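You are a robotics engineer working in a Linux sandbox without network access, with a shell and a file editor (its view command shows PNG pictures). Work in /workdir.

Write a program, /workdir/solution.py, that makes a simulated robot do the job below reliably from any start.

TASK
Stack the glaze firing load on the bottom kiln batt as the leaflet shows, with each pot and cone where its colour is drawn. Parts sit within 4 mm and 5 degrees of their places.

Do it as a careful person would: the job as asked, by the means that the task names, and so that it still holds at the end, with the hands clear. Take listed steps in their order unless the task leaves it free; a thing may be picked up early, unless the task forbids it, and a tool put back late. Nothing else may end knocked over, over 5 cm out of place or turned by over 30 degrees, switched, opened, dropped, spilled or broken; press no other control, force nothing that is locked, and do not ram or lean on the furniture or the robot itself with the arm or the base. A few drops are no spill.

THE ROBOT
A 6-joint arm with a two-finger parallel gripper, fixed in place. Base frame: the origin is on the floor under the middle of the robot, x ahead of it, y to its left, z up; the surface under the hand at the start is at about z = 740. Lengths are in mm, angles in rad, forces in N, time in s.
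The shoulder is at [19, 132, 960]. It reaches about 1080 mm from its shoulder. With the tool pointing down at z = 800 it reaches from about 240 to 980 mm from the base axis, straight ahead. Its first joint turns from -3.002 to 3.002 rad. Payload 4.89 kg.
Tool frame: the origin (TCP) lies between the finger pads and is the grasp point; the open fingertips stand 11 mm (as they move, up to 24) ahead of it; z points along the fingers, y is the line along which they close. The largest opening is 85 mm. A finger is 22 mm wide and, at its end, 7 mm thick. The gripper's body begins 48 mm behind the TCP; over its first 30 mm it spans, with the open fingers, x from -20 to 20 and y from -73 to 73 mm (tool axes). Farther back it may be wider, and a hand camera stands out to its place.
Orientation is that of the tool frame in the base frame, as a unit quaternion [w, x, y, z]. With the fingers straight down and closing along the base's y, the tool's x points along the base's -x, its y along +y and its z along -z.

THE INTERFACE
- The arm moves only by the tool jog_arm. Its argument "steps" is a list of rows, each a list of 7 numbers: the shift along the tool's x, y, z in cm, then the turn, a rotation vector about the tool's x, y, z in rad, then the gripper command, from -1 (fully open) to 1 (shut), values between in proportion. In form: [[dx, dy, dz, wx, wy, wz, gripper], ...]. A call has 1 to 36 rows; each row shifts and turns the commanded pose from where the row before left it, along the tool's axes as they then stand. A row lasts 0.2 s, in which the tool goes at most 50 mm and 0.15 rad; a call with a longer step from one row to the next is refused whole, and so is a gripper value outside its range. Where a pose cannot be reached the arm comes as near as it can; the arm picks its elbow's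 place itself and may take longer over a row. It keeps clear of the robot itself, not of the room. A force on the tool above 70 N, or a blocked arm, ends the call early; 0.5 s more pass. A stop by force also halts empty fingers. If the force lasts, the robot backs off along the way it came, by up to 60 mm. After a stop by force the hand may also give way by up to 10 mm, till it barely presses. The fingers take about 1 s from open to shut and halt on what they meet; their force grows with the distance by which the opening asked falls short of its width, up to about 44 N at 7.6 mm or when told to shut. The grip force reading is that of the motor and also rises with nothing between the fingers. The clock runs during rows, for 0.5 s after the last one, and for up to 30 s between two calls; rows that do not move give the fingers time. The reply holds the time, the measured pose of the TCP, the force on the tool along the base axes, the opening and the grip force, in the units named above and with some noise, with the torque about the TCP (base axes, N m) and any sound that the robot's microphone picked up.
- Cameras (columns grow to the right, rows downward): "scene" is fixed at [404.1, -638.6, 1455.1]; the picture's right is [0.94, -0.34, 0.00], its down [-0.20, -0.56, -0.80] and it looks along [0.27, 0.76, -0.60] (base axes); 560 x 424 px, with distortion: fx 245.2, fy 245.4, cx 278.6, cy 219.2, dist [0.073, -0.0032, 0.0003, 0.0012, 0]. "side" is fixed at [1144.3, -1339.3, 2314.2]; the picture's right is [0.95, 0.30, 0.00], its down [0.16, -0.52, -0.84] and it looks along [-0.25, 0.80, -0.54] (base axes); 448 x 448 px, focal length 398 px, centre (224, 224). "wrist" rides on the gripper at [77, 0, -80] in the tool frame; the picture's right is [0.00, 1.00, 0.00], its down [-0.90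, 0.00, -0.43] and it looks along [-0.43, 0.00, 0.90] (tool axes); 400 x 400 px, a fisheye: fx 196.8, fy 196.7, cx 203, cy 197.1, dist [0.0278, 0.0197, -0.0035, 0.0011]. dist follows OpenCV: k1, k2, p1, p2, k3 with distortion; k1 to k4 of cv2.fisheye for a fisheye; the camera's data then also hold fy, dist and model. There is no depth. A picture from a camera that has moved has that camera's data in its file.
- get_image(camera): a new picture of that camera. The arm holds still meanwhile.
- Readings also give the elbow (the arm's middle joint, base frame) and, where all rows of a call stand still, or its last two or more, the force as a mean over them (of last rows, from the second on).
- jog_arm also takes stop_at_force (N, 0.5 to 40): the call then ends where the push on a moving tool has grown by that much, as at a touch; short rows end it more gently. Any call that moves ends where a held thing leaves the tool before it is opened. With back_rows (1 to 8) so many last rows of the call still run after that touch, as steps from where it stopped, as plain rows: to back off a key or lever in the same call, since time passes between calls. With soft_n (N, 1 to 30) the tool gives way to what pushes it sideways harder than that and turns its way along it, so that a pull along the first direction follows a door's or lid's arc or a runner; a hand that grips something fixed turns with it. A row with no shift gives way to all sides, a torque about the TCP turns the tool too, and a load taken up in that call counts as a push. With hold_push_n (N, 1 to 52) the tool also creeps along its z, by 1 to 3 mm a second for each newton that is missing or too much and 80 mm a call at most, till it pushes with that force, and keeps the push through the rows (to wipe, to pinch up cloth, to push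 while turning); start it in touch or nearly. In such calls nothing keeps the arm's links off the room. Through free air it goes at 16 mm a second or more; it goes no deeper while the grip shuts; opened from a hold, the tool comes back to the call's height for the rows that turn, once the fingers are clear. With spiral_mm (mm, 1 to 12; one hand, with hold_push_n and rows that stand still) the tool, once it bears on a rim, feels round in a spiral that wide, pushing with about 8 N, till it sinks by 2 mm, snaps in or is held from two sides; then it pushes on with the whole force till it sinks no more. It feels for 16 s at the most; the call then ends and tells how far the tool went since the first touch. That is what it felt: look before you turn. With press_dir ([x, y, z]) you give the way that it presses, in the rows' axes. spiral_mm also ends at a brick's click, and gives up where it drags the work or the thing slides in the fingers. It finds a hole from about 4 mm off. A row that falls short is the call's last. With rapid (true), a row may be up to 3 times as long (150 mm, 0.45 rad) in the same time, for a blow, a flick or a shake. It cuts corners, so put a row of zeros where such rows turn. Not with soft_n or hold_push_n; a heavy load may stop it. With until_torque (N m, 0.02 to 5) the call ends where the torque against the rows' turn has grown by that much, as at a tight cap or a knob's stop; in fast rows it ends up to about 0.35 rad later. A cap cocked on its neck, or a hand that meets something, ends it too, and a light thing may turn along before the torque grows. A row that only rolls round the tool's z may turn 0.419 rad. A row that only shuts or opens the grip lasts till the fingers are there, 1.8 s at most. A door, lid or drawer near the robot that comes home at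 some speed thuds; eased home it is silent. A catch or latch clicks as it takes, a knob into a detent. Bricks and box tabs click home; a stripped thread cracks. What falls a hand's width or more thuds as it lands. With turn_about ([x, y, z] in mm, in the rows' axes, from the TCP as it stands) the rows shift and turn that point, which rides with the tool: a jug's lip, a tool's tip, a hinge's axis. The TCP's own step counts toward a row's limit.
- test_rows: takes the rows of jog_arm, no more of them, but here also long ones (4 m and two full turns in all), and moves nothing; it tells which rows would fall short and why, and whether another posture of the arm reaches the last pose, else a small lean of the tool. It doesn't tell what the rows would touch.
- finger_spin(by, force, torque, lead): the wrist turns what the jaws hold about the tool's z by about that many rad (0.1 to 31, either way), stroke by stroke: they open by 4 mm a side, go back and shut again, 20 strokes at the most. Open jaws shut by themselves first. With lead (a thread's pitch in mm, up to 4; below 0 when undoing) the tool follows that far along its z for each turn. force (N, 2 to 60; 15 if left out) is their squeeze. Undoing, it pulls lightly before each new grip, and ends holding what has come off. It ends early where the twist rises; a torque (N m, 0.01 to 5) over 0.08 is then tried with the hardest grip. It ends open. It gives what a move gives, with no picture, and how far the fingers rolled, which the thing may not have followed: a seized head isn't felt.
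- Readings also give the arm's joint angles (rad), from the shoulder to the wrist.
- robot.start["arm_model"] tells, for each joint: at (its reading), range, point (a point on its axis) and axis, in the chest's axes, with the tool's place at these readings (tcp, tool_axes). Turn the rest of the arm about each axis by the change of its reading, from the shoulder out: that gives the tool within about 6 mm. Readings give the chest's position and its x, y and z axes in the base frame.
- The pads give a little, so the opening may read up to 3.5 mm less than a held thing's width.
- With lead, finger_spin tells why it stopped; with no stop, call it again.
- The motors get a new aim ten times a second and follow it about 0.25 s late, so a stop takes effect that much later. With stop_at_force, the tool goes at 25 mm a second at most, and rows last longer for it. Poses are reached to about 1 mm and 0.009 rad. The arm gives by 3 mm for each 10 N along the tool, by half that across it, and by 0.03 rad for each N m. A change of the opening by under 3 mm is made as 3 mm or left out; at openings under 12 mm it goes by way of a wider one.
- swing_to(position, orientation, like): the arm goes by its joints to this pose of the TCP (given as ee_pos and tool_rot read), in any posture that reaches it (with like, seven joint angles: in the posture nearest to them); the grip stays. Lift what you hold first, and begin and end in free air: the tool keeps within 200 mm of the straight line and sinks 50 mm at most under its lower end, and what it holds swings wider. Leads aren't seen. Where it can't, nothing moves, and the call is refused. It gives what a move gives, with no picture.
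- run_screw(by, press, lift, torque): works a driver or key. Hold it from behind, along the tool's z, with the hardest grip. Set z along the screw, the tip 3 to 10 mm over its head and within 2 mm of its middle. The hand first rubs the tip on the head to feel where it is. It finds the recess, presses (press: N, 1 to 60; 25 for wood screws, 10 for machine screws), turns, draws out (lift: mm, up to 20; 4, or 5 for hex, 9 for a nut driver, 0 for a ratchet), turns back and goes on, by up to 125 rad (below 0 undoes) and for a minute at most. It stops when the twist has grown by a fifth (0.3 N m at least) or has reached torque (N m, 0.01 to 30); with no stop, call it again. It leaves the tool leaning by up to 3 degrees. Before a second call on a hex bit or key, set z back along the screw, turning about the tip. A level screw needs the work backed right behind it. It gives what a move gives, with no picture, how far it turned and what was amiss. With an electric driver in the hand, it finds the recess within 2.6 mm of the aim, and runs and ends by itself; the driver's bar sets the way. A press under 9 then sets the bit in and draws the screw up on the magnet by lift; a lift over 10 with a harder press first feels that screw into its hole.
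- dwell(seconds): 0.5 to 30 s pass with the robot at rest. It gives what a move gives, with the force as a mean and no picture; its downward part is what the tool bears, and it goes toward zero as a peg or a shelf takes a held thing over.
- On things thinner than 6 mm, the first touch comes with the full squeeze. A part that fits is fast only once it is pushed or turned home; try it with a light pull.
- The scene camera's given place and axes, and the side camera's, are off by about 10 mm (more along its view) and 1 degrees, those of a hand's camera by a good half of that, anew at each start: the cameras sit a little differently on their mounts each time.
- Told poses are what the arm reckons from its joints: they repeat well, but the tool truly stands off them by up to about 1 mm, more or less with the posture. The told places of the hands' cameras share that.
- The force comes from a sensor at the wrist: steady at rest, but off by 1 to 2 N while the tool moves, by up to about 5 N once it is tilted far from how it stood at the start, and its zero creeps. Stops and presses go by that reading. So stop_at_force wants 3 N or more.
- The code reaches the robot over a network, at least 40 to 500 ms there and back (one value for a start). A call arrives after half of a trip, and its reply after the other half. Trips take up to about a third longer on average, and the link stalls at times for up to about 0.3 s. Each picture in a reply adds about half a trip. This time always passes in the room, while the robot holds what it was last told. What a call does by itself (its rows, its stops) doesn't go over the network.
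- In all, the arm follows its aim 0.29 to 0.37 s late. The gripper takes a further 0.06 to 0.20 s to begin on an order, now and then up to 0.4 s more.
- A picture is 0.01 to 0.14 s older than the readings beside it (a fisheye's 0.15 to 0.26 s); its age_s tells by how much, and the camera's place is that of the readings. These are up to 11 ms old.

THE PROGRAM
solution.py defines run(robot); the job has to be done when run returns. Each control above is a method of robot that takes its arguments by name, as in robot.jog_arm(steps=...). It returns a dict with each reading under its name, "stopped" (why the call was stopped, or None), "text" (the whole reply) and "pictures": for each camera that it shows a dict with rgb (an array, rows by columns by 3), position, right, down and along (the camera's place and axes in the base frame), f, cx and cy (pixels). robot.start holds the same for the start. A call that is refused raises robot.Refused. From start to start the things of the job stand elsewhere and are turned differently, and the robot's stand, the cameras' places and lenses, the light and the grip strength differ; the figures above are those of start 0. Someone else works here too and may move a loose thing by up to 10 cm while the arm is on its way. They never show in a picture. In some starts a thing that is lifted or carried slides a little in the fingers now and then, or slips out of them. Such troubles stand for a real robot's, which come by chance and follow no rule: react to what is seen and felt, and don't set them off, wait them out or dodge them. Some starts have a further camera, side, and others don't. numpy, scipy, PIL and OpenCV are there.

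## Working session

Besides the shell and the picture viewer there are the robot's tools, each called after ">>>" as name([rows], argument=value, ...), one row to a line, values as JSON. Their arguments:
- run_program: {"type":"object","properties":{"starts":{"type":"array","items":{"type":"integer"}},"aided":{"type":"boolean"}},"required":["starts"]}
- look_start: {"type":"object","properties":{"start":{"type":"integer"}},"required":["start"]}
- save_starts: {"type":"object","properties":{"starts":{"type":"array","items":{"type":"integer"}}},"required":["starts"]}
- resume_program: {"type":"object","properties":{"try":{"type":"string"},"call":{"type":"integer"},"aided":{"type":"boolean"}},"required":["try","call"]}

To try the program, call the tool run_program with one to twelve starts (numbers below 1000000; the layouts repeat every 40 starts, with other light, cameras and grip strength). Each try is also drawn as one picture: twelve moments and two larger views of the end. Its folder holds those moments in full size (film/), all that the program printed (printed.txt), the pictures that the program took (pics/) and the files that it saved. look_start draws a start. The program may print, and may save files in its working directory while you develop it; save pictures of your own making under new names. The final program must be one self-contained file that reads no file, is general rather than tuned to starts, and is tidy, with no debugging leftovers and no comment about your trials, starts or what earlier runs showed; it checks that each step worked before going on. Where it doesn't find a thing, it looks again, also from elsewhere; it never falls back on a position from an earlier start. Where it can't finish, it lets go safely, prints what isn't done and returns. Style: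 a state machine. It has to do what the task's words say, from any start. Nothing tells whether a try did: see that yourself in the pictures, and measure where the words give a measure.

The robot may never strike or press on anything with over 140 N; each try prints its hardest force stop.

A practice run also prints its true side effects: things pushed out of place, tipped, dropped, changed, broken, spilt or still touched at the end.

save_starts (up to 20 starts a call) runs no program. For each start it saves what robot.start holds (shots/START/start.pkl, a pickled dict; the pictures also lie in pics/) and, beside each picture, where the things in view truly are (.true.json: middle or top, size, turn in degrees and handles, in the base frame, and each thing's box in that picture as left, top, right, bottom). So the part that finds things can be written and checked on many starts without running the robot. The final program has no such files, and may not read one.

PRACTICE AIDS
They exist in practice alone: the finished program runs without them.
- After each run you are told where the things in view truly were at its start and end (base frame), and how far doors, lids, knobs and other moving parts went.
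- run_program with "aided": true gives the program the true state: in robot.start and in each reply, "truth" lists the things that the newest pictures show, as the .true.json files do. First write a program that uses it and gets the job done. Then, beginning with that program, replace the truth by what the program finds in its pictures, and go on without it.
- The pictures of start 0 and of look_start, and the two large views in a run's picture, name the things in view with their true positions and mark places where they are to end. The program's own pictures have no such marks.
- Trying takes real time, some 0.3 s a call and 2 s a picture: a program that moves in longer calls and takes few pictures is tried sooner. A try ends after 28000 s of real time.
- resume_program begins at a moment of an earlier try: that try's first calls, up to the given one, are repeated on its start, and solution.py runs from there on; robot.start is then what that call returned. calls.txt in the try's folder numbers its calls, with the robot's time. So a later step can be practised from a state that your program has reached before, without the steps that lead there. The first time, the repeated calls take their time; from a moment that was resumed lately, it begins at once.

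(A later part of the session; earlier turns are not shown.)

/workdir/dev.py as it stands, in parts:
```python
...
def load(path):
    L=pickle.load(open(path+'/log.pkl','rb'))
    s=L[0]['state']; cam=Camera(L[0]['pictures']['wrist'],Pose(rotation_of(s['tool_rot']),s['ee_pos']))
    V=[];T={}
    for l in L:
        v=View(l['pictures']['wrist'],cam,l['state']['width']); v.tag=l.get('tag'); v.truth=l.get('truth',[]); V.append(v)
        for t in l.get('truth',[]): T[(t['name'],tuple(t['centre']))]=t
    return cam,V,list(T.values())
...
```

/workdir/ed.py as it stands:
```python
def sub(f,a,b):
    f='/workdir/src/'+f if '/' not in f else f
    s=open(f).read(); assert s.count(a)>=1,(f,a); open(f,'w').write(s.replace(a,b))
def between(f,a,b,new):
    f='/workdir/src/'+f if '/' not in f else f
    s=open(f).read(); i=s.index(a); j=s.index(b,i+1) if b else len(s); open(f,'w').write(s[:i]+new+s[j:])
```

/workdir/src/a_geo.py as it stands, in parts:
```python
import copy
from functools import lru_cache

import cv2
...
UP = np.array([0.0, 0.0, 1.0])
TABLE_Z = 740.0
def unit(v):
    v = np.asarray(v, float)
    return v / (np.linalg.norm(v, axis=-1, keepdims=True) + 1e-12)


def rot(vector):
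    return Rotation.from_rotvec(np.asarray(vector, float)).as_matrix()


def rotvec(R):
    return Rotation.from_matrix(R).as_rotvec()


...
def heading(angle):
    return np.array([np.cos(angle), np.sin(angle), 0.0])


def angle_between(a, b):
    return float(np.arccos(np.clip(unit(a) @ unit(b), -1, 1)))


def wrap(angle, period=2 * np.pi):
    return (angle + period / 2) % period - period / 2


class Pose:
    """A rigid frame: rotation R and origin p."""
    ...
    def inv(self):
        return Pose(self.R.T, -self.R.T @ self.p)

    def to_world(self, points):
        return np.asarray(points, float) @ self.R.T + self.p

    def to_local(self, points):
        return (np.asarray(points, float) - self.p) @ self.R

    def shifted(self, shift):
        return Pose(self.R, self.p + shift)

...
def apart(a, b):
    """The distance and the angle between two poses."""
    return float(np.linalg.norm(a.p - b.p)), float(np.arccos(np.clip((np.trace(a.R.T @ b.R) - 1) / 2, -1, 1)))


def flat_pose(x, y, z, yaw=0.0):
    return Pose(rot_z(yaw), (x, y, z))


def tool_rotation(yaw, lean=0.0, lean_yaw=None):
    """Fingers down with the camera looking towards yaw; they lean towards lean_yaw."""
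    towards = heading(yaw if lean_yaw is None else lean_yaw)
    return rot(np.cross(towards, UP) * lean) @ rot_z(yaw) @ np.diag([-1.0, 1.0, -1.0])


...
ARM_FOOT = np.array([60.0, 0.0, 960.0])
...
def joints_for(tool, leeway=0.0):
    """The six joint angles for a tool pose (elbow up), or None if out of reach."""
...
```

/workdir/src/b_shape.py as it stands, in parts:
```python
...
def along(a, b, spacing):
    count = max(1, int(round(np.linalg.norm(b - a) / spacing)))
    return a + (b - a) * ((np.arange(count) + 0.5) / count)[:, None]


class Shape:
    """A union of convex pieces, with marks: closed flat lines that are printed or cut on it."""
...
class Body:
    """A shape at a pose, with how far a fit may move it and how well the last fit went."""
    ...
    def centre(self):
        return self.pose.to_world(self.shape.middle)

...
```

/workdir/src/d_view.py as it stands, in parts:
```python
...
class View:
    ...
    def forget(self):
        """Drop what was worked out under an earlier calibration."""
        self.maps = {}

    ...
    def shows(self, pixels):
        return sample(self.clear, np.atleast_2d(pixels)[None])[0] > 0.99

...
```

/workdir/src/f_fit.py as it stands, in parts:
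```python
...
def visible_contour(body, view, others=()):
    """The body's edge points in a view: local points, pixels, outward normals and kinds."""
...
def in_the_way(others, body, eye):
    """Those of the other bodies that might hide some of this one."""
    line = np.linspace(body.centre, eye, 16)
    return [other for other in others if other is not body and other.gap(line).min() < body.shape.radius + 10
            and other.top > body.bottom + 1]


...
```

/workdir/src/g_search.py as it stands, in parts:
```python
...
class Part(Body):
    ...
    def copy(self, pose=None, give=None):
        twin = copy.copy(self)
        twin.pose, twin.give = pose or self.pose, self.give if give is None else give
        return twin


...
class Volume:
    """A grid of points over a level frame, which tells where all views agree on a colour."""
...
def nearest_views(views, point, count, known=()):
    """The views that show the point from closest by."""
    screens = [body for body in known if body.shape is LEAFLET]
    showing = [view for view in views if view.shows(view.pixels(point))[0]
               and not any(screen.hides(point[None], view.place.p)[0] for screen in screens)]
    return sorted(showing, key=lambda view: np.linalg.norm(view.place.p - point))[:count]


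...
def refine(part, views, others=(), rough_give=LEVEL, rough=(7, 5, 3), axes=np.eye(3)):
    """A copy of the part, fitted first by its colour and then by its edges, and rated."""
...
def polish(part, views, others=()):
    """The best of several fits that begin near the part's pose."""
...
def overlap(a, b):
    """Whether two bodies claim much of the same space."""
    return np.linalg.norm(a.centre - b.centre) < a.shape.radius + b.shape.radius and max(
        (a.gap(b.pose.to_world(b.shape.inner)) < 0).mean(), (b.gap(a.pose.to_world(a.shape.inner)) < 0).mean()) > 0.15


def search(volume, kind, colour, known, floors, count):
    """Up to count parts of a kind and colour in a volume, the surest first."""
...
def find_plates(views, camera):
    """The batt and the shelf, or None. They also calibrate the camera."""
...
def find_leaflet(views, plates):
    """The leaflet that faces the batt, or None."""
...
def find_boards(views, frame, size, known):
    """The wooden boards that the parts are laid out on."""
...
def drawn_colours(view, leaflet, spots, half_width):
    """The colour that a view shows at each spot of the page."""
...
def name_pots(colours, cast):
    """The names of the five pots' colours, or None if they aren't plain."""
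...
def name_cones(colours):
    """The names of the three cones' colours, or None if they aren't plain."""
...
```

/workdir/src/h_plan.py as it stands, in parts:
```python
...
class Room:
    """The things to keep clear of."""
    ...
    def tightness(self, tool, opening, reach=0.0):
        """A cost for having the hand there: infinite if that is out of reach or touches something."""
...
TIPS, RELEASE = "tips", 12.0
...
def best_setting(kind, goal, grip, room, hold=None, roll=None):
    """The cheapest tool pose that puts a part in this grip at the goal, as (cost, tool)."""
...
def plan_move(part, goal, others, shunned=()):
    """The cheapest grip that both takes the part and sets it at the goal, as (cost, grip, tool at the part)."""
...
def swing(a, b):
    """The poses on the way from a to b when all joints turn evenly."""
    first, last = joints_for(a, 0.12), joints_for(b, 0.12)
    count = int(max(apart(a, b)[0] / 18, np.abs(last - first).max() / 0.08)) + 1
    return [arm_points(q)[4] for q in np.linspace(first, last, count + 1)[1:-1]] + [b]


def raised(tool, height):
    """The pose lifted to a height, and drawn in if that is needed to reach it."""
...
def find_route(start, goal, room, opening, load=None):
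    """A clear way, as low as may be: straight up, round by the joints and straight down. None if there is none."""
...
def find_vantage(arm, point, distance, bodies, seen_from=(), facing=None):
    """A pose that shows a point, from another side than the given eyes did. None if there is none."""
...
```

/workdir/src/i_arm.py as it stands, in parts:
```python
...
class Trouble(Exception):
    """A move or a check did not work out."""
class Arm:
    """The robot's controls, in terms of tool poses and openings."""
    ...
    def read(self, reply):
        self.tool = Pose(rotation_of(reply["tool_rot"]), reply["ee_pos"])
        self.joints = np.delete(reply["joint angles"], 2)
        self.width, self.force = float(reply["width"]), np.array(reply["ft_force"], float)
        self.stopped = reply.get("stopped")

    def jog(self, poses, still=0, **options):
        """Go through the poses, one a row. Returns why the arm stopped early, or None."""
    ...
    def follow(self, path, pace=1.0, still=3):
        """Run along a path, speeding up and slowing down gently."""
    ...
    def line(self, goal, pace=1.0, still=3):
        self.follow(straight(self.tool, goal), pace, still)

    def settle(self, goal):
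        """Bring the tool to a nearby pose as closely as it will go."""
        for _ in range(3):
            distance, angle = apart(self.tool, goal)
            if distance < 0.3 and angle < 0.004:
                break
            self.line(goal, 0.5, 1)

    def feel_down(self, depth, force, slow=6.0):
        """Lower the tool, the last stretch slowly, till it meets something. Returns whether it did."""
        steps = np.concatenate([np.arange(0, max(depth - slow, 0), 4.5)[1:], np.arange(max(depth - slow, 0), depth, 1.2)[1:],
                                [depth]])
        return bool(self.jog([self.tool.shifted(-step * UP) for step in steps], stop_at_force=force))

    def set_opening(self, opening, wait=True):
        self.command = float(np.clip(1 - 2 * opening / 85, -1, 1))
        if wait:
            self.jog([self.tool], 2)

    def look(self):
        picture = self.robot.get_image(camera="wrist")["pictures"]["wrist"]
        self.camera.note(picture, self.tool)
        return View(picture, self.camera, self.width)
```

```bash
cd /workdir; cat > src/j_bench.py <<'E'
from i_arm import *
# ---------------------------------------------------------------- what is known of the bench

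KIT = ([(POTS, colour, 1) for colour in POT_COLOURS]
       + [(HOLDERS, "terracotta", 1), (SETTERS, "white", 3), (PROPS, "white", 3)]
       + [(CONES, colour, 1) for colour in ("red", "white", "grey")])
SHELF_STEP = 5
STANDING = np.array([8, 8, 0.02, 1e-4, 1e-4, 0.2])
NEARLY = np.array([8, 8, 0.5, 0.02, 0.02, 0.2])


class Place:
    """Where a part of the load belongs, on the base that bears it; it sinks so far into or over that."""

    def __init__(self, step, kind, colour, base, spot, height, sinks=0.0):
        self.step, self.kind, self.colour, self.base = step, kind, colour, base
        self.offset, self.sinks = flat_pose(*spot, height), sinks
        self.part, self.seat, self.tries = None, None, 0

    def __str__(self):
        return f"step {self.step}: {self.colour} {self.kind.name} at {self.offset.p[:2].tolist()} on the {self.base.name}"


def places_for(pots, cones):
    """The leaflet's steps, given the colours that it shows."""
    return ([Place(2, SETTERS, "white", BATTS, spot, BATT_THICK) for spot in SETTER_SPOTS]
            + [Place(3, POTS, colour, BATTS, spot, BATT_THICK + SETTER_FLOOR, 6) for colour, spot in zip(pots, SETTER_SPOTS)]
            + [Place(4, PROPS, "white", BATTS, spot, BATT_THICK, 9) for spot in STUD_SPOTS]
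            + [Place(SHELF_STEP, SHELVES, "white", BATTS, (0, 0), BATT_THICK + PROP_HEIGHT, 7.5)]
            + [Place(6, POTS, colour, SHELVES, spot, SHELF_THICK) for colour, spot in zip(pots[3:], SHELF_POT_SPOTS)]
            + [Place(7, HOLDERS, "terracotta", SHELVES, HOLDER_SPOT, SHELF_THICK)]
            + [Place(8, CONES, colour, HOLDERS, spot, HOLDER_FLOOR, 12) for colour, spot in zip(cones, CONE_SPOTS)])


def stood_at(kind, pose, goal):
    """The pose at the goal that a part of this kind gets to with the least turning."""
    upright = Pose(rot(unit(np.cross(pose.R[:, 2], goal.R[:, 2])) * angle_between(pose.R[:, 2], goal.R[:, 2])) @ pose.R)
    turn = (goal.inv() @ upright).yaw
    return goal @ flat_pose(0, 0, 0, turn if kind.period == ROUND else turn - wrap(turn, kind.period))


def miss(part, goal):
    """How far a part is shifted and turned from a goal."""
    return apart(part.pose, stood_at(part.kind, part.pose, goal))


class Bench:
    """The things found so far, and the places of the load."""

    def __init__(self, plates, leaflet):
        self.parts, self.leaflet, self.boards, self.fixtures, self.places = list(plates), leaflet, [], [], []
        self.area = flat_pose(*leaflet.pose.p[:2], 0, leaflet.pose.yaw)

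    def only(self, kind):
        return next(part for part in self.parts if part.kind is kind)

    def things(self, but=None):
        """What may stand in the way of a look."""
        return [body for body in [self.leaflet, *self.parts] if body is not but]

    def obstacles(self, but=None):
        return self.things(but) + self.boards + self.fixtures

    def place_of(self, part):
        return next((place for place in self.places if place.part is part), None)

    def loose(self):
        return [part for part in self.parts if part.kind is not BATTS and not part.held and not self.place_of(part)]

    def open_places(self):
        """The empty places of the first step that isn't done."""
        empty = [place for place in self.places if not place.part]
        return [place for place in empty if place.step == empty[0].step]

    def lacking(self):
        counts = [(kind, colour, count - sum(part.kind is kind and part.colour == colour for part in self.parts))
                  for kind, colour, count in KIT]
        return [entry for entry in counts if entry[2] > 0]

    def goal(self, place):
        return self.only(place.base).pose @ place.offset

    def fill(self, place, part):
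        base = self.only(place.base).pose
        level = stood_at(part.kind, part.pose, self.goal(place))
        part.pose = part.pose @ flat_pose(0, 0, 0, self.goal(place).yaw - level.yaw)
        place.part, place.seat = part, base.inv() @ part.pose

    def shift(self, part, pose):
        """Note a part's new pose; what it bears goes along."""
        part.pose = pose
        for place in self.places:
            if place.part and place.base is part.kind:
                self.shift(place.part, pose @ place.seat)

    def floors(self):
        """The heights that a loose part may stand at."""
        return [TABLE_Z, BOARD_Z, self.only(BATTS).pose.p[2] + BATT_THICK, self.only(SHELVES).top]

    def stand(self, part, views):
        """Put a part that is about upright exactly on its floor, if the views bear that out."""
        if part.pose.tilt < 0.25:
            options = [part]
            for floor in self.floors():
                if abs(floor - part.pose.p[2]) < 5:
                    level = stood_at(part.kind, part.pose, flat_pose(*part.pose.p[:2], floor, part.pose.yaw))
                    options.append(refine(part.copy(level, STANDING), views, self.things(part), rough=()))
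            best = max(options, key=lambda one: one.score * (0.85 if one is part else 1))
            part.pose, part.give = best.pose, best.give

    def scan(self, views, frame, size, heights, floors):
        """Search a stretch of the bench for the parts that are lacking."""
        volume = Volume(views, frame, size, 4, heights)
        for kind, colour, count in self.lacking():
            cones, found = [part for part in self.loose() if part.kind is CONES], []
            if kind is CONES and cones and max(size) > 400:
                around = Volume(views, flat_pose(*cones[0].centre[:2], 0), (280, 280), 4, heights)
                found = search(around, kind, colour, self.things(), floors, count)
            for part in found or search(volume, kind, colour, self.things(), floors, count):
                self.parts.append(part)
                self.stand(part, part.views)
                note("found", colour, kind.name, part.pose, part.score, part.give is STANDING)  #dev

    def recheck(self, views, point, radius):
        """Fit the loose parts round a point anew, and forget those that are gone."""
        for part in self.loose():
            near = nearest_views(views, part.centre, 4, self.things())
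            if part.kind is not SHELVES and near and np.linalg.norm((part.centre - point)[:2]) < radius:
                seen = polish(part.copy(give=LOOSE), near, self.things(part))
                note("recheck", part.colour, part.kind.name, seen.pose, seen.score)  #dev
                if seen.score > FOUND and not any(overlap(seen, other) for other in self.things(part)):
                    part.pose, part.give, part.views = seen.pose, LOOSE, near
                    part.support, part.match = seen.support, seen.match
                    self.stand(part, near)
                else:
                    self.parts.remove(part)

    def add_rack(self):
        """The rack shows by the row of cones that it holds."""
        feet = np.array([part.pose.p for part in self.loose() if part.kind is CONES and part.pose.tilt < 0.2])
        if len(feet) == 3:
            _, spreads, directions = np.linalg.svd(feet[:, :2] - feet[:, :2].mean(0))
            if spreads[1] < 5:
                middle = flat_pose(*feet.mean(0)[:2], BOARD_Z, np.arctan2(*directions[0, ::-1]))
                self.fixtures.append(Body(Shape([box(-78, 78, -14, 14, 0, 11)], spacing=4.0), middle))

    def add_battens(self, shelf):
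        """The battens that the shelf rested on stay behind."""
        self.fixtures.append(Body(Shape([box(-105, 105, -75, 75, BOARD_Z - shelf.p[2], 0)], spacing=10.0), shelf))

    def free_spots(self, part):
        """Level spots with room for a part and the hand, the roomiest first."""
        room, spots = Room(self.things(part) + self.fixtures), []
        for x in range(-500, 501, 25):
            for y in range(-400, 1, 25):
                point = self.area.to_world((x, y, TABLE_Z + 4))
                inside = min((board.gap(point[None] + [[0, 0, 0]]).min() for board in self.boards), default=99.0)
                edges = [np.abs(board.pose.to_local(point)[:2]) - board.shape.corners.max(0)[:2] for board in self.boards]
                edge = min((each.max() for each in edges), default=99.0)
                point[2] = BOARD_Z if edge < 0 else TABLE_Z
                clearance = room.tree.query(point + 15 * UP)[0]
                reach = np.linalg.norm((point - ARM_FOOT)[:2])
                if abs(edge) > part.shape.radius and clearance > part.shape.radius + 15 and 500 < reach < 880 and inside < 150:
                    spots.append((min(clearance, 100.0) - abs(reach - 720) / 5, point))
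        return [point for _, point in sorted(spots, key=lambda spot: -spot[0])]
E
cat > src/k_job.py <<'E'
from j_bench import *
# ---------------------------------------------------------------- the job

OVERVIEW_HEIGHT, OVERVIEW_REACH = 1130.0, 640.0
OVERVIEW_TURNS = np.radians([(-15, 90), (20, 90), (55, 90), (40, -90), (5, -90), (-25, -90)])
SURVEY_AIMS = [(x, -150) for x in (-440, -290, 290, 440)] + [(x, -290) for x in (420, 280, 140, -140, -280, -420)]
HOVER, SQUEEZE, TOUCH = 70.0, 7.0, 4.0
IN_HAND = np.array([4, 0.5, 2, 0.02, 0.1, 0.03])
MOST_TROUBLES = 25


class State(Enum):
    OVERVIEW, CALIBRATE, READ, SURVEY, CHOOSE, LOCATE, PICK, CARRY, PLACE, CHECK = range(10)
    INSPECT, SEEK, RECOVER, GIVE_UP, FINISH, END = range(10, 16)


class Move:
    """A part's way to its place or, without one, to a spot where it can be gripped anew."""

    def __init__(self, part, place, goal, grip, tool):
        self.part, self.place, self.goal, self.grip, self.tool = part, place, goal, grip, tool
        self.origin, self.hold = part.pose, grip.hold
        self.sinks = place.sinks if place else 0.0


class Job:
    """The state machine. Each state is a method that returns the next state."""

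    def __init__(self, robot):
        self.arm, self.bench, self.move = Arm(robot), None, None
        self.views, self.shunned = [], []
        self.troubles, self.surveys, self.inspected = 0, 0, None
        self.lost_at, self.fresh = None, False

    def run(self):
        state = State.OVERVIEW
        while state is not State.END:
            note("==", state.name)  #dev
            try:
                state = getattr(self, state.name.lower())()
            except Trouble as trouble:
                print(f"{state.name.lower()}: {trouble}")
                state = State.END if state in (State.GIVE_UP, State.FINISH) else State.RECOVER

    # ---- helpers

    @property
    def holding(self):
        return bool(self.move and self.move.part.held)

    def travel(self, goal):
        held = self.move.part if self.holding else None
        route = find_route(self.arm.tool, goal, Room(self.bench.obstacles(held)), self.arm.width,
                           held and (held.shape, self.move.hold))
        if route is None:
            raise Trouble("there is no clear way")
        self.arm.follow(route)

    def look_at(self, point, distance, seen_from=(), facing=None):
        """A view of a point, or None if there is no place to look from."""
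        pose = find_vantage(self.arm, point, distance, self.bench.obstacles(), seen_from, facing)
        if pose is None:
            return None
        self.travel(pose)
        self.arm.set_opening(85)
        return self.arm.look()

    def look_round(self, point, distance, count):
        views = []
        for _ in range(count):
            views += filter(None, [self.look_at(point, distance, [view.place.p for view in views])])
        if not views:
            raise Trouble("there is no place to look from")
        return views

    def track(self, base, views):
        """Fit a part that bears others anew."""
        seen = base.copy(give=STANDING)
        others = [thing for thing in self.bench.things(base)]
        fit([seen], views, (4, 3, 2, 1.5, 1.5), others=others)
        note("track", base.kind.name, base.pose.inv() @ seen.pose, seen.support, seen.seen)  #dev
        if seen.seen > 20 and seen.support < 0.25:
            raise Trouble(f"the {base.kind.name} isn't where it was")
        self.bench.shift(base, seen.pose)

    def sight_load(self):
        """Look where the held part sits in the fingers, and where its base stands."""
        move, view = self.move, self.arm.look()
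        part, tool = move.part, view.tool
        part.pose = tool @ move.hold
        seen = part.copy(give=IN_HAND)
        fit([seen], [view], (5, 4, 3, 2, 1.5, 1.5), axes=tool.R)
        note("in hand", Pose(p=tool.to_local(seen.centre) - tool.to_local(part.centre)), tool.R.T @ rotvec(seen.pose.R @ part.pose.R.T) * 57.3, seen.support, seen.seen, self.arm.width)  #dev
        snap(view, [seen], self.bench.things(part))  #dev
        part.pose, move.hold = seen.pose, tool.inv() @ seen.pose
        if move.place:
            self.track(self.bench.only(move.place.base), [view])
            move.goal = self.bench.goal(move.place)

    def setting(self):
        """The tool pose that sets the held part at its goal."""
        move = self.move
        return stood_at(move.part.kind, self.arm.tool @ move.hold, move.goal) @ move.hold.inv()

    def check_grip(self):
        if self.arm.width < self.move.grip.width - SQUEEZE + 1.5:
            raise Trouble(f"the {self.move.part.kind.name} isn't in the fingers")

    # ---- getting to know the bench

    def overview(self):
        arm = self.arm
        arm.line(arm.tool.shifted(max(0.0, OVERVIEW_HEIGHT - arm.tool.p[2]) * UP))
        for azimuth, turn in OVERVIEW_TURNS + 0.15 * self.troubles:
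            spot = (ARM_FOOT + OVERVIEW_REACH * heading(azimuth))[:2]
            arm.follow(swing(arm.tool, Pose(tool_rotation(azimuth + turn), [*spot, OVERVIEW_HEIGHT])), still=4)
            self.views.append(arm.look())
        plates = find_plates(self.views, arm.camera)
        if plates is None:
            raise Trouble("the batt and the shelf weren't found")
        arm.camera.calibrated = True
        for view in self.views:
            view.forget()
        leaflet = find_leaflet(self.views, plates)
        if leaflet is None:
            raise Trouble("the leaflet wasn't found")
        self.bench = Bench(plates, leaflet)
        note("plates", plates[0].pose, plates[1].pose, leaflet.pose, plates[0].support, plates[1].support, leaflet.support)  #dev
        return State.CALIBRATE

    def calibrate(self):
        plates = [self.bench.only(BATTS), self.bench.only(SHELVES)]
        self.views += self.look_round(plates[0].centre, 230, 4)
        fit(plates, self.views, (4, 3, 2, 1.5, 1.5), others=[self.bench.leaflet], camera=self.arm.camera)
        fit([self.bench.leaflet], self.views)
        note("plates", plates[0].pose, plates[1].pose, self.bench.leaflet.pose, plates[0].support, plates[1].support, self.arm.camera.error * [1, 1, 1, 57, 57, 57])  #dev
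        return State.READ

    def read_spots(self, spots, half_width, seen_from):
        """The colours at spots of the leaflet, in a close view of their own."""
        leaflet = self.bench.leaflet
        for _ in range(2):
            view = self.look_at(leaflet.pose.to_world((*np.mean(spots, 0), 0)), 200, seen_from, leaflet.pose.R[:, 2])
            if view:
                seen_from.append(view.place.p)
                page = Body(LEAFLET, leaflet.pose, NEARLY)
                fit([page], [view])
                snap(view, [page], [])  #dev
                colours = drawn_colours(view, page, spots, half_width)
                if colours is not None and page.support > 0.3:
                    return colours
        raise Trouble("the leaflet can't be seen well")

    def read(self):
        lower_eyes, upper_eyes = [], []
        for _ in range(3):
            lower = self.read_spots(DRAWN_LOWER_POTS, 3.0, lower_eyes)
            upper = self.read_spots(DRAWN_UPPER_POTS + DRAWN_CONES, 0.7, upper_eyes)
            pots, cones = name_pots(np.vstack([lower, upper[:2]]), self.arm.camera.cast), name_cones(upper[2:])
            note("read", pots, cones, lower, upper)  #dev
            if pots and cones:
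                self.bench.places = places_for(pots, cones)
                return State.SURVEY
        raise Trouble("the leaflet's colours aren't plain")

    def survey(self):
        bench, views = self.bench, []
        self.surveys += 1
        if self.surveys > 4:
            return State.GIVE_UP
        for x, y in sorted(SURVEY_AIMS):
            point = bench.area.to_world((x, y + 35 * (self.surveys - 1), BOARD_Z))
            views += filter(None, [self.look_at(point, 270, [view.place.p for view in views[-2:]])])
        frame, size = bench.area @ flat_pose(0, -180, 0), (1200, 720)
        if self.surveys == 1:
            views += self.views
            fit([bench.only(BATTS), bench.only(SHELVES)], views, others=[bench.leaflet], camera=self.arm.camera)
            note("camera", self.arm.camera.error * [1, 1, 1, 57, 57, 57], bench.only(BATTS).pose, bench.only(SHELVES).pose)  #dev
            bench.boards = find_boards(views, frame, size, bench.things())
            note("boards", *[(b.pose, b.shape.corners.max(0)[:2] * 2) for b in bench.boards])  #dev
        bench.recheck(views, frame.p, np.inf)
        bench.scan(views, frame, size, np.arange(745.5, 812, 9), [TABLE_Z, BOARD_Z])
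        if self.surveys == 1:
            bench.add_rack()
        return State.CHOOSE

    def seek(self):
        """Look closely round the spot where something went amiss."""
        bench, point = self.bench, self.lost_at
        views = self.look_round(point, 240, 3)
        bench.recheck(views, point, 150)
        bench.scan(views, flat_pose(*point[:2], 0), (380, 380), np.arange(745.5, 812, 9), [TABLE_Z, BOARD_Z])
        self.fresh = True
        return State.CHOOSE

    # ---- moving one part

    def choose(self):
        bench = self.bench
        places = bench.open_places()
        step = places[0].step if places else np.inf
        if step in (SHELF_STEP, np.inf) and self.inspected != step:
            self.inspected = step
            return State.INSPECT
        if not places:
            return State.FINISH
        pairs = [(place, part) for place in places for part in bench.loose()
                 if part.kind is place.kind and part.colour == place.colour]
        if not pairs:
            return State.SURVEY
        pairs.sort(key=lambda pair: np.linalg.norm(pair[1].pose.p - bench.goal(pair[0]).p) + 1000 * pair[1].pose.tilt)
        best = (np.inf, None)
        for place, part in pairs:
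            cost, grip, tool = plan_move(part, bench.goal(place), bench.obstacles(part), self.shunned)
            note("plan", place, part.pose, cost, grip and (grip.sort, grip.skew), tool and joints_for(tool))  #dev
            if cost < best[0]:
                best = cost, Move(part, place, bench.goal(place), grip, tool)
            if cost < 5:
                break
        self.move = best[1]
        if not self.move:
            raise Trouble(f"there is no grip for {places[0]}")
        return State.LOCATE

    def locate(self):
        move, bench = self.move, self.bench
        part, self.lost_at = move.part, move.part.centre
        self.travel(move.tool.shifted(HOVER * UP))
        self.arm.set_opening(85 if np.isfinite(Room(bench.obstacles()).tightness(self.arm.tool, 85)) else move.grip.opening)
        view = self.arm.look()
        seen = refine(part.copy(give=STANDING if part.pose.tilt < 1e-3 else NEARLY), [view], bench.things(part), STANDING, (5, 3))
        note("locate", part.pose.inv() @ seen.pose, seen.support, seen.match, seen.seen)  #dev
        snap(view, [seen], bench.things(part))  #dev
        if seen.support < 0.3 or np.linalg.norm(seen.centre - part.centre) > 5:
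            return State.SEEK
        move.tool = seen.pose @ part.pose.inv() @ move.tool
        part.pose = move.origin = seen.pose
        return State.PICK

    def pick(self):
        move, arm = self.move, self.arm
        part = move.part
        arm.set_opening(move.grip.opening)
        arm.line(move.tool.shifted((HOVER - 15) * UP), 0.5, 1)
        arm.settle(move.tool.shifted((HOVER - 15) * UP))
        if arm.feel_down(HOVER - 15, 6.0) and arm.tool.p[2] > move.tool.p[2] + 2:
            self.shunned.append(move.grip)
            raise Trouble(f"the fingers met something on the way to the {part.kind.name}")
        note("down", move.tool.inv() @ arm.tool, arm.force, arm.width)  #dev
        arm.set_opening(move.grip.width - SQUEEZE)
        note("gripped", move.tool.inv() @ arm.tool, arm.force, arm.width, arm.grip_force)  #dev
        if abs(arm.width - move.grip.width + 1) > 4:
            self.shunned.append(move.grip)
            raise Trouble(f"the fingers shut to {arm.width:.0f} mm on the {part.kind.name}")
        part.held = True
        if part.kind is SHELVES and not self.bench.place_of(part):
            self.bench.add_battens(part.pose)
        if arm.jog([arm.tool.shifted(rise * UP) for rise in (2, 5, 9, 14, 18)], stop_at_force=20):
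            raise Trouble(arm.stopped)
        arm.line(arm.tool.shifted((HOVER - 18) * UP), 0.6)
        self.check_grip()
        return State.CARRY

    def carry(self):
        move = self.move
        cost, tool = best_setting(move.part.kind, move.goal, move.grip, Room(self.bench.obstacles(move.part)),
                                  move.hold, self.arm.joints[5])
        if tool is None:
            raise Trouble(f"the {move.part.kind.name} can't be set down in this grip")
        self.travel(tool.shifted((move.sinks + 40) * UP))
        self.check_grip()
        return State.PLACE

    def place(self):
        move, arm = self.move, self.arm
        self.sight_load()
        arm.line(self.setting().shifted((move.sinks + 6) * UP), 0.5)
        self.sight_load()
        tool = self.setting()
        arm.settle(tool.shifted((move.sinks + 6) * UP))
        touched = arm.feel_down(move.sinks + 6 + 5, TOUCH, move.sinks + 9)
        note("touch", touched, arm.tool.p - tool.p, arm.force)  #dev
        if arm.tool.p[2] - tool.p[2] > 3.5:
            arm.jog([arm.tool.shifted(3 * UP)])
            raise Trouble(f"the {move.part.kind.name} didn't go home")
        arm.jog([arm.tool], 1)
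        note("relaxed", arm.tool.p - tool.p, arm.force)  #dev
        arm.set_opening(move.grip.width + RELEASE)
        note("opened", arm.tool.p - tool.p, arm.force, arm.width)  #dev
        move.part.held, move.part.pose = False, tool @ move.hold
        arm.line(tool.shifted(HOVER * UP), 0.5)
        return State.CHECK

    def check(self):
        move, bench = self.move, self.bench
        part, self.lost_at = move.part, move.part.centre
        view = self.arm.look()
        if move.place:
            self.track(bench.only(move.place.base), [view])
            move.goal = bench.goal(move.place)
        seen = part.copy(give=STANDING)
        fit([seen], [view], (5, 4, 3, 2, 1.5, 1.5), others=bench.things(part))
        note("check", move.goal.inv() @ seen.pose, miss(seen, move.goal), seen.support, seen.seen)  #dev
        snap(view, [seen], bench.things(part))  #dev
        if seen.support < 0.2:
            return State.SEEK
        part.pose = seen.pose
        if move.place:
            move.place.tries += 1
            distance, angle = miss(part, move.goal)
            if distance < min(1.8 + 0.5 * move.place.tries, 3.6) and angle < 0.06:
                bench.fill(move.place, part)
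        return State.CHOOSE

    def inspect(self):
        return State.CHOOSE

    # ---- when things go wrong, and the end

    def recover(self):
        self.troubles += 1
        return State.GIVE_UP

    def give_up(self):
        return State.FINISH

    def finish(self):
        arm = self.arm
        arm.line(raised(arm.tool, 1050))
        for place in self.bench.places:
            if not place.part:
                print("not done:", place)
        return State.END


def run(robot):
    Job(robot).run()
E
cat > dev_tail.py <<'E'

import pickle, time, os, traceback
_T0 = time.time(); _SN = []; _LOG = []
def _f(x):
    if isinstance(x, Pose):
        return "<%.1f %.1f %.1f y%.1f t%.1f>" % (*x.p, np.degrees(x.yaw), np.degrees(x.tilt))
    if isinstance(x, (bool, np.bool_)): return str(bool(x))
    if isinstance(x, (float, np.floating)): return "%.2f" % x
    if isinstance(x, np.ndarray): return "[" + " ".join(_f(v) for v in x) + "]"
    if isinstance(x, (tuple, list)): return "(" + " ".join(_f(v) for v in x) + ")"
    return str(x)
_NOTES = []
def note(*a):
    _NOTES.append("%3d %4.0f " % (len(_LOG), time.time() - _T0) + " ".join(_f(x) for x in a))
    if os.environ.get("LOUD"): print(_NOTES[-1], flush=True)
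def snap(view, bodies, others, zoom=2):
    im = cv2.resize(view.rgb.astype(np.uint8)[:, :, ::-1], None, fx=zoom, fy=zoom, interpolation=cv2.INTER_CUBIC).copy()
    for b in bodies:
        _, px, _, k = visible_contour(b, view, in_the_way(others, b, view.place.p))
        for p, kk in zip((px + .5) * zoom - .5, k):
            cv2.circle(im, tuple((p * 16).round().astype(int)), 12, [(0, 0, 255), (255, 0, 255), (0, 200, 0)][kk], -1, cv2.LINE_AA, 4)
    _SN.append(("s%03d" % len(_LOG), cv2.imencode(".jpg", im, [1, 88])[1]))
class _Rec:
    def __init__(s, r): s.r, s.start, s.Refused = r, r.start, r.Refused
    def __getattr__(s, n):
        def f(**k):
            o = getattr(s.r, n)(**k); _LOG.append((n, k, o)); return o
        return f
_print = print
def print(*a, **k):
    _NOTES.append("%3d PRINT " % len(_LOG) + " ".join(map(str, a))); _print(*a)
def run(robot):
    global JOB
    try:
        JOB = Job(_Rec(robot)); JOB.run()
    except Exception as e:
        if type(e).__name__ == "Stop": raise
        print(traceback.format_exc()[-600:])
    finally:
        if not os.environ.get("LOUD"):
            open("notes.txt", "w").write("\n".join(_NOTES) + "\n")
            pickle.dump((robot.start, _LOG, _SN), open("log.pkl", "wb"))
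            _print("calls", len(_LOG), "real", round(time.time() - _T0), "cpu", round(time.process_time()))
E
cat > build.py <<'E'
import glob,sys,re
dev = len(sys.argv)<2 or sys.argv[1]!='final'
out=[]
for f in sorted(glob.glob('/workdir/src/[a-z]_*.py')):
    lines=[l for l in open(f).read().split('\n') if not re.match(r'from [a-z]_\w+ import \*',l) and (dev or not l.endswith('#dev'))]
    out.append('\n'.join(lines).strip('\n'))
s='\n\n\n'.join(out)+'\n'
if dev: s+=open('/workdir/dev_tail.py').read()
open('/workdir/solution.py','w').write(s); compile(s,'solution.py','exec'); print(len(s.split('\n')),'lines')
E
python - <<'E'
from ed import *
sub('a_geo.py','import copy\n','import copy\nfrom enum import Enum\n')
sub('i_arm.py','''        self.stopped = reply.get("stopped")''','''        self.grip_force, self.stopped = float(reply["finger_force"]), reply.get("stopped")''')
E
python build.py
```

```text
1802 lines
```

>>> run_program(starts=[0])

```text
start 0: the program ran to its end; ended at 465 s after 223 calls; force stops 0; side effects: kiln prop2 is still touched; picture: runs/008_start0/film.png
truly, at the start (base frame, mm): bottom kiln batt middle [774.0, 35.0, 750.0], turned 95.0 degrees; kiln prop middle [588.0, -344.0, 776.0], turned 131.0 degrees; round setter middle [905.0, -318.0, 754.0], turned 90.0 degrees; kiln prop middle [636.0, -174.0, 785.0], turned 84.0 degrees; round setter middle [729.0, -231.0, 754.0], turned 17.0 degrees; kiln prop middle [610.0, 29.0, 776.0], turned -146.0 degrees; round setter middle [942.0, -91.0, 751.0], turned 81.0 degrees; blue thumb pot middle [859.0, -171.0, 771.0], turned -7.0 degrees; yellow thumb pot middle [745.0, -331.0, 771.0], turned -10.0 degrees; teal thumb pot middle [824.0, -318.0, 771.0],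 turned 90.0 degrees; pink thumb pot middle [876.0, -239.0, 771.0], turned -81.0 degrees; green thumb pot middle [728.0, -123.0, 771.0], turned -92.0 degrees; perforated shelf middle [709.0, 337.0, 773.0], turned 89.0 degrees; cone holder middle [919.0, 353.0, 757.0], turned 55.0 degrees; red firing cone middle [827.0, 395.0, 779.0], turned 89.0 degrees; white firing cone middle [825.0, 275.0, 779.0], turned 89.0 degrees
truly, at the end (base frame, mm): bottom kiln batt middle [774.0, 35.0, 750.0], turned 95.0 degrees; kiln prop middle [588.0, -344.0, 776.0], turned 131.0 degrees; round setter middle [811.0, 38.0, 757.0], turned 118.0 degrees; kiln prop middle [636.0, -174.0, 785.0], turned 84.0 degrees; round setter middle [746.0, -29.0, 757.0], turned 33.0 degrees; kiln prop middle [718.0, 29.0, 1028.0], turned -131.0 degrees; round setter middle [738.0, 92.0, 757.0], turned 83.0 degrees; blue thumb pot middle [748.0, -28.0, 779.0], turned 0.0 degrees; yellow thumb pot middle [811.0, 38.0, 779.0], turned 16.0 degrees; teal thumb pot middle [739.0, 92.0, 779.0], turned 120.0 degrees; pink thumb pot middle [876.0, -239.0, 771.0], turned -81.0 degrees; green thumb pot middle [728.0, -123.0, 771.0], turned -92.0 degrees; perforated shelf middle [709.0, 337.0, 773.0], turned 89.0 degrees; cone holder middle [919.0, 353.0, 757.0], turned 55.0 degrees; red firing cone middle [827.0, 395.0, 779.0], turned 89.0 degrees; white firing cone middle [825.0, 275.0, 779.0], turned 89.0 degrees
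place: the prop didn't go home
not done: step 4: white prop at [0.0, 58.0] on the batt
not done: step 4: white prop at [-88.0, -58.0] on the batt
not done: step 4: white prop at [88.0, -58.0] on the batt
not done: step 5: white shelf at [0.0, 0.0] on the batt
not done: step 6: pink pot at [-66.0, 36.0] on the shelf
not done: step 6: green pot at [66.0, 36.0] on the shelf
not done: step 7: terracotta holder at [0.0, -48.0] on the shelf
not done: step 8: red cone at [-36.0, 0.0] on the holder
not done: step 8: white cone at [0.0, 0.0] on the holder
not done: step 8: grey cone at [36.0, 0.0] on the holder
calls 223 real 802 cpu 39
```

```bash
cd /workdir; grep -v "==" runs/008_start0/notes.txt | cut -c1-220
```

```text
 13   48 plates <775.9 34.5 740.0 y94.7 t0.0> <710.5 336.6 769.5 y88.7 t0.0> <561.4 62.3 743.5 y87.9 t60.0> 0.65 0.61 0.54
 25   88 plates <775.5 34.5 740.0 y94.7 t0.0> <710.4 336.4 769.5 y88.8 t0.0> <561.4 62.6 743.5 y87.9 t60.0> 0.70 0.62 [0.98 -1.63 9.50 -0.32 -0.10 0.72]
 32  119 read (blue yellow teal pink green) (red white grey) [[58.06 69.38 94.53] [136.08 111.45 51.22] [50.06 84.13 76.93]] [[155.26 97.84 104.06] [73.90 96.42 56.28] [128.87 68.09 59.65] [169.87 163.23 147.48] [91.88 8
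 62  206 camera [0.98 -1.64 9.45 -0.32 -0.10 0.65] <775.5 34.5 740.0 y94.7 t0.0> <709.8 336.7 769.0 y88.8 t0.0>
 62  207 boards (<853.5 333.8 0.0 y177.9 t0.0> [176.00 248.00]) (<791.4 -228.3 0.0 y90.2 t0.0> [250.08 317.45])
 62  210 found blue pot <859.9 -171.8 749.0 y46.0 t0.0> 0.59 True
 62  211 found yellow pot <745.7 -331.8 749.0 y103.2 t0.0> 0.62 True
 62  212 found teal pot <825.2 -318.9 749.0 y63.8 t0.0> 0.60 True
 62  213 found pink pot <876.6 -239.9 749.0 y54.7 t0.0> 0.62 True
 62  214 found green pot <728.9 -123.8 749.0 y87.1 t0.0> 0.56 True
 62  215 found terracotta holder <920.2 352.2 749.0 y-124.7 t0.0> 0.75 True
 62  216 found white setter <943.0 -93.4 746.2 y65.2 t14.2> 0.51 False
 62  216 found white setter <729.9 -231.9 749.0 y40.6 t0.0> 0.50 True
 62  216 found white setter <906.2 -318.8 749.0 y82.5 t0.0> 0.43 True
 62  218 found white prop <611.1 28.3 740.0 y101.0 t0.0> 0.52 True
 62  218 found white prop <636.6 -174.9 749.0 y94.4 t0.0> 0.38 True
 62  218 found white prop <589.2 -344.0 740.0 y64.5 t0.0> 0.33 True
 62  218 found red cone <826.0 394.1 749.0 y-150.0 t0.0> 0.53 True
 62  219 found white cone <822.9 274.5 752.0 y89.6 t0.0> 0.65 True
 62  220 found grey cone <824.6 334.1 749.0 y88.4 t0.0> 0.59 True
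 62  222 plan step 2: white setter at [-60.0, 32.0] on the batt <729.9 -231.9 749.0 y40.6 t0.0> 0.81 ((0 0.00) 0.00) [-0.52 0.77 1.50 2.27 1.57 -0.97]
 65  244 locate <0.1 0.2 0.0 y-7.2 t0.0> 0.57 0.92 94
 71  258 down <-0.4 0.5 -0.1 y0.0 t0.2> [-0.50 -0.20 0.50] 65.20
 72  263 gripped <-0.4 0.5 -0.2 y0.0 t0.2> [-0.60 -0.30 0.50] 50.70 34.00
 76  282 in hand <0.7 0.0 0.2 y0.0 t0.0> [-0.53 -1.60 -0.03] 0.52 70 50.70
 76  282 track batt <-0.0 0.0 0.0 y-0.1 t0.0> 0.72 222
 78  288 in hand <-1.8 0.1 4.6 y0.0 t0.0> [0.28 2.68 0.04] 0.48 76 50.70
 78  288 track batt <0.3 0.2 0.0 y0.1 t0.0> 0.66 209
 82  304 touch False [0.24 -0.38 -4.32] [-0.40 -0.10 2.20]
 83  307 relaxed [0.24 -0.38 -4.32] [-0.30 0.00 2.30]
 84  309 opened [0.34 -0.28 -5.22] [-0.70 -0.10 0.60] 62.90
 86  314 track batt <-0.3 -0.3 0.0 y0.0 t0.0> 0.76 277
 86  314 check <-1.5 1.5 -0.0 y-50.2 t0.0> (2.09 0.00) 0.42 94
 86  314 plan step 2: white setter at [0.0, -36.0] on the batt <906.2 -318.8 749.0 y82.5 t0.0> 0.82 ((0 0.14) 0.00) [-0.51 1.15 0.77 2.06 1.55 -0.12]
 89  323 locate <0.0 -0.3 0.0 y-1.4 t0.0> 0.61 0.88 95
 94  337 down <0.2 -0.4 0.5 y0.1 t0.2> [-0.30 0.10 1.20] 64.80
 95  344 gripped <0.1 -0.2 0.2 y0.1 t0.2> [-0.50 0.00 1.30] 50.70 25.80
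 99  364 in hand <0.2 -0.0 -0.1 y0.0 t0.0> [-0.56 -1.57 0.14] 0.56 71 50.70
 99  364 track batt <0.0 -0.1 -0.0 y0.0 t0.0> 0.79 239
101  371 in hand <0.1 0.0 0.1 y0.0 t0.0> [-0.18 0.21 0.05] 0.60 73 50.70
101  371 track batt <0.2 -0.1 -0.0 y0.0 t0.0> 0.73 203
105  385 touch True [-0.05 0.05 0.09] [-0.50 0.00 0.30]
106  387 relaxed [-0.05 0.05 0.19] [-0.10 0.10 0.50]
107  390 opened [0.05 0.05 0.29] [-0.70 0.30 0.30] 62.90
109  395 track batt <0.0 0.1 -0.0 y-0.0 t0.0> 0.84 270
109  395 check <-0.1 -0.2 0.0 y12.3 t0.0> (0.17 0.00) 0.51 95
109  396 plan step 2: white setter at [60.0, 32.0] on the batt <943.0 -93.4 746.2 y65.2 t14.2> 0.82 ((0 -0.14) 0.00) [-0.15 1.19 0.74 2.03 1.94 -1.85]
112  404 locate <0.2 -0.1 0.2 y-5.1 t1.8> 0.66 0.93 94
118  418 down <-0.2 0.5 -0.9 y0.1 t0.2> [-0.90 0.40 1.10] 65.20
119  423 gripped <-0.1 0.3 -1.2 y-0.1 t0.2> [-1.10 -0.30 3.60] 50.00 25.50
123  442 in hand <-0.0 -0.1 0.6 y0.0 t0.0> [-0.22 0.36 -0.23] 0.58 72 50.00
123  442 track batt <0.2 0.4 -0.0 y0.1 t0.0> 0.78 199
125  448 in hand <-0.3 0.0 0.2 y0.0 t0.0> [0.04 -0.83 0.10] 0.54 74 50.00
125  448 track batt <-0.1 -0.1 -0.0 y-0.0 t0.0> 0.72 164
129  462 touch True [-0.28 -0.35 1.16] [-0.30 0.30 0.90]
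130  466 relaxed [-0.28 -0.35 1.16] [-0.70 0.40 0.70]
131  469 opened [-0.28 -0.35 1.16] [-0.20 0.10 0.70] 63.30
133  473 track batt <-0.1 0.0 -0.0 y-0.0 t0.0> 0.79 267
133  473 check <-0.8 -0.3 0.0 y177.3 t0.0> (0.90 0.00) 0.49 93
133  476 plan step 3: blue pot at [-60.0, 32.0] on the batt <859.9 -171.8 749.0 y46.0 t0.0> 0.62 ((0 0.00) 0.00) [-0.38 0.97 1.03 2.00 1.57 0.13]
136  489 locate <-0.0 -0.1 -0.0 y-2.8 t0.0> 0.75 0.86 109
142  503 down <-0.4 0.7 0.5 y0.0 t0.5> [-0.50 0.30 0.70] 60.00
143  510 gripped <-0.4 0.7 0.5 y0.0 t0.5> [-0.70 0.30 0.90] 44.80 25.20
147  527 in hand <1.1 -0.3 -0.2 y0.0 t0.0> [0.34 -0.49 0.07] 0.67 82 44.80
147  527 track batt <-0.0 -0.4 -0.0 y0.0 t0.0> 0.76 260
149  534 in hand <0.3 0.1 -0.4 y0.0 t0.0> [-0.19 0.15 0.10] 0.59 82 44.80
149  534 track batt <-0.2 0.2 0.0 y-0.0 t0.0> 0.71 253
153  551 touch True [0.42 -0.33 0.07] [0.00 0.30 0.90]
154  554 relaxed [0.42 -0.33 0.07] [0.00 0.20 0.80]
155  558 opened [0.42 -0.33 0.07] [-0.40 0.40 0.20] 57.60
157  562 track batt <-0.1 0.1 -0.0 y0.0 t0.0> 0.84 292
157  562 check <-0.8 -0.6 0.0 y-45.8 t0.0> (1.02 0.00) 0.61 91
157  564 plan step 3: yellow pot at [0.0, -36.0] on the batt <745.7 -331.8 749.0 y103.2 t0.0> 0.61 ((0 0.00) 0.00) [-0.63 0.84 1.28 2.12 1.57 -0.07]
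160  573 locate <-0.1 -0.1 0.0 y-5.3 t0.0> 0.77 0.93 109
164  585 down <0.2 0.1 0.5 y-0.0 t0.5> [-0.60 0.50 0.50] 60.40
165  589 gripped <0.3 0.2 0.4 y-0.0 t0.5> [-0.60 0.30 0.70] 44.80 25.20
169  608 in hand <0.6 -0.0 -0.4 y0.0 t0.0> [-0.43 -0.13 -0.01] 0.66 83 44.80
169  608 track batt <-0.1 -0.2 -0.0 y0.0 t0.0> 0.85 237
171  614 in hand <0.3 -0.0 -0.5 y0.0 t0.0> [0.05 0.01 0.04] 0.60 83 44.80
171  614 track batt <0.2 -0.0 -0.0 y-0.0 t0.0> 0.73 217
175  631 touch True [-0.41 0.20 0.32] [-0.10 0.60 1.10]
176  634 relaxed [-0.51 0.20 0.32] [-0.20 0.30 0.80]
177  638 opened [-0.61 0.10 0.12] [0.10 0.90 0.70] 58.00
179  641 track batt <-0.2 -0.2 -0.0 y0.0 t0.0> 0.85 238
179  642 check <0.0 -0.6 0.0 y32.3 t0.0> (0.61 0.00) 0.74 96
179  644 plan step 3: teal pot at [60.0, 32.0] on the batt <825.2 -318.9 749.0 y63.8 t0.0> 0.63 ((0 0.00) 0.00) [-0.56 1.00 0.97 1.97 1.57 -0.36]
182  655 locate <0.1 -0.2 -0.0 y1.9 t0.0> 0.72 0.99 110
188  671 down <0.0 0.2 -0.1 y-0.2 t0.3> [-0.30 0.30 0.80] 60.40
189  675 gripped <-0.1 0.1 -0.4 y-0.2 t0.5> [-0.20 0.50 1.00] 45.20 25.70
193  696 in hand <1.0 -0.1 -0.2 y0.0 t0.0> [0.01 -0.49 0.07] 0.67 82 45.20
193  696 track batt <-0.0 0.2 -0.0 y0.0 t0.0> 0.71 229
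195  701 in hand <1.1 -0.0 -2.2 y0.0 t0.0> [0.09 -0.64 -0.29] 0.57 82 45.20
195  702 track batt <0.3 0.3 0.0 y0.0 t0.0> 0.70 231
199  716 touch True [-0.05 -0.30 2.97] [0.00 0.10 1.00]
200  720 relaxed [-0.15 -0.30 3.07] [0.00 0.10 0.80]
201  723 opened [-0.15 -0.30 3.07] [0.10 0.00 0.50] 58.00
203  726 track batt <-0.3 -0.4 -0.0 y-0.0 t0.0> 0.78 268
203  726 check <-0.5 -1.0 0.0 y-0.9 t0.0> (1.11 0.00) 0.63 93
203  729 plan step 4: white prop at [0.0, 58.0] on the batt <611.1 28.3 740.0 y101.0 t0.0> 0.79 ((0 0.00) 0.00) [-0.19 0.45 2.00 2.45 1.57 2.49]
206  745 locate <0.0 0.2 0.0 y-6.9 t0.0> 0.58 0.84 127
212  758 down <0.7 -0.0 -0.3 y-0.0 t0.3> [-0.30 0.80 0.10] 40.10
213  762 gripped <0.7 -0.0 -0.3 y-0.0 t0.3> [-0.10 0.80 0.20] 25.60 26.40
217  778 in hand <-0.7 -0.2 -1.3 y0.0 t0.0> [0.25 -1.14 0.26] 0.67 65 25.60
217  778 track batt <-0.0 0.6 -0.0 y-0.0 t0.0> 0.79 213
219  783 in hand <-1.6 0.1 2.0 y0.0 t0.0> [-0.11 1.78 0.06] 0.61 66 25.60
219  783 track batt <-0.0 0.2 -0.0 y-0.0 t0.0> 0.76 177
221  793 touch True [-0.41 0.41 4.21] [-0.70 0.60 0.00]
222 PRINT place: the prop didn't go home
223 PRINT not done: step 4: white prop at [0.0, 58.0] on the batt
223 PRINT not done: step 4: white prop at [-88.0, -58.0] on the batt
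223 PRINT not done: step 4: white prop at [88.0, -58.0] on the batt
223 PRINT not done: step 5: white shelf at [0.0, 0.0] on the batt
223 PRINT not done: step 6: pink pot at [-66.0, 36.0] on the shelf
223 PRINT not done: step 6: green pot at [66.0, 36.0] on the shelf
223 PRINT not done: step 7: terracotta holder at [0.0, -48.0] on the shelf
223 PRINT not done: step 8: red cone at [-36.0, 0.0] on the holder
223 PRINT not done: step 8: white cone at [0.0, 0.0] on the holder
223 PRINT not done: step 8: grey cone at [36.0, 0.0] on the holder
```

View /workdir/runs/008_start0/film.png

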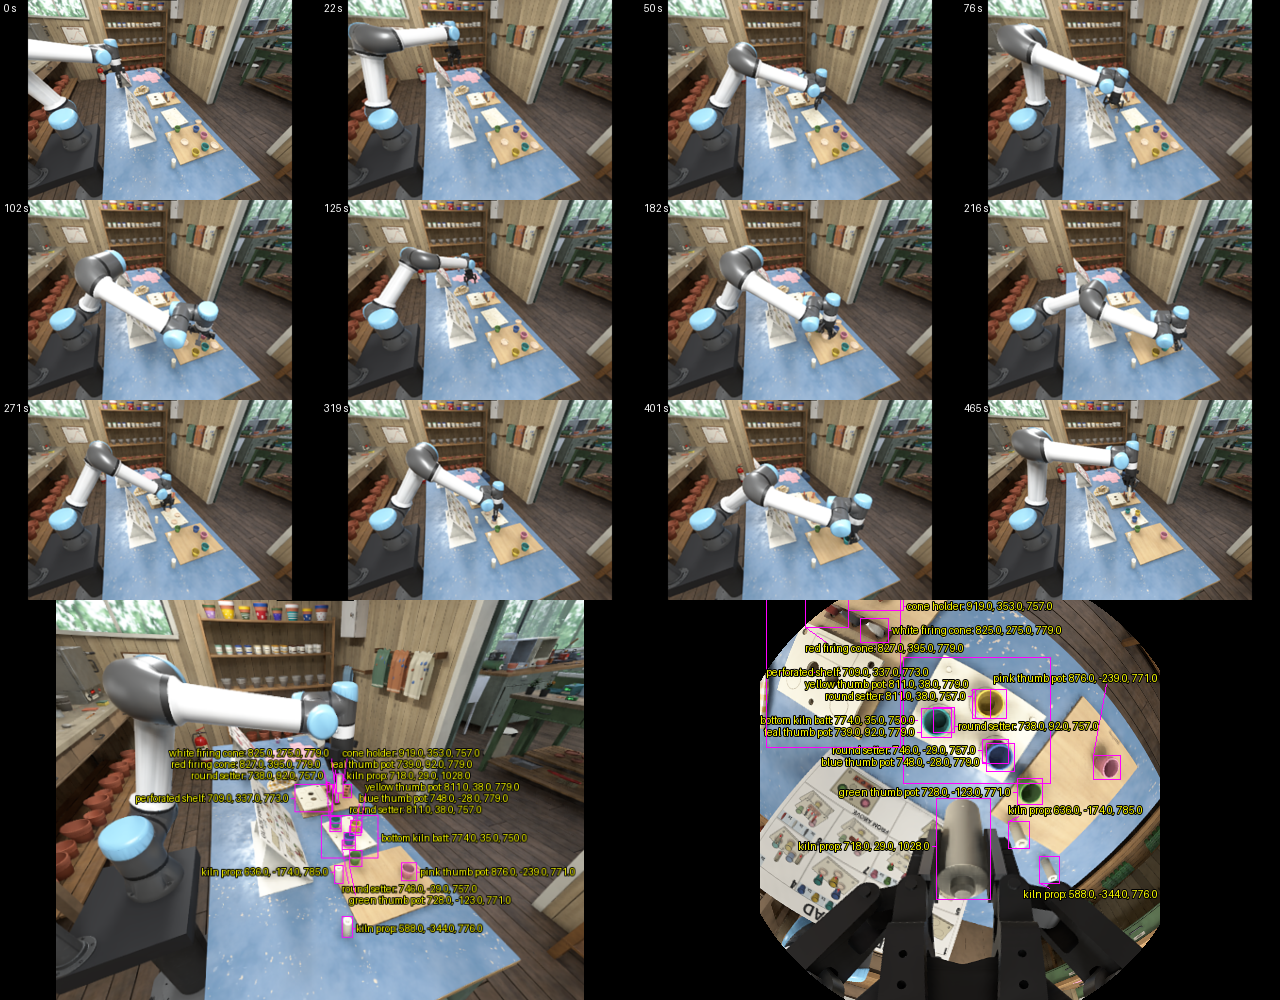

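```bash
cd /workdir; cat > snaps.py <<'E'
import sys,pickle,cv2,numpy as np,glob
r=glob.glob('/workdir/runs/'+sys.argv[1])[0]
_,L,S=pickle.load(open(r+'/log.pkl','rb'))
S={n:b for n,b in S}
crop=None; n=3; names=[]
for a in sys.argv[2:]:
    if a.startswith('c'): crop=list(map(int,a[1:].split(',')))
    elif a.startswith('n'): n=int(a[1:])
    else: names.append(int(a))
ims=[]
for k in names:
    if 's%03d'%k in S: im=cv2.imdecode(S['s%03d'%k],1)
    else: im=cv2.resize(np.asarray(L[k-1][2]['pictures']['wrist']['rgb'])[:,:,::-1].astype(np.uint8),None,fx=2,fy=2,interpolation=cv2.INTER_CUBIC)
    if crop: im=im[2*crop[1]:2*crop[3],2*crop[0]:2*crop[2]].copy()
    cv2.putText(im,str(k),(5,20),0,.7,(255,255,0),2); ims.append(im)
while len(ims)%n: ims.append(ims[0]*0)
cv2.imwrite('v/a.png',np.vstack([np.hstack(ims[i:i+n]) for i in range(0,len(ims),n)]))
E
python snaps.py 008* 76 78 99 193 195 217 219 86 c100,40,310,290 n4
```

```text
(no output)
```

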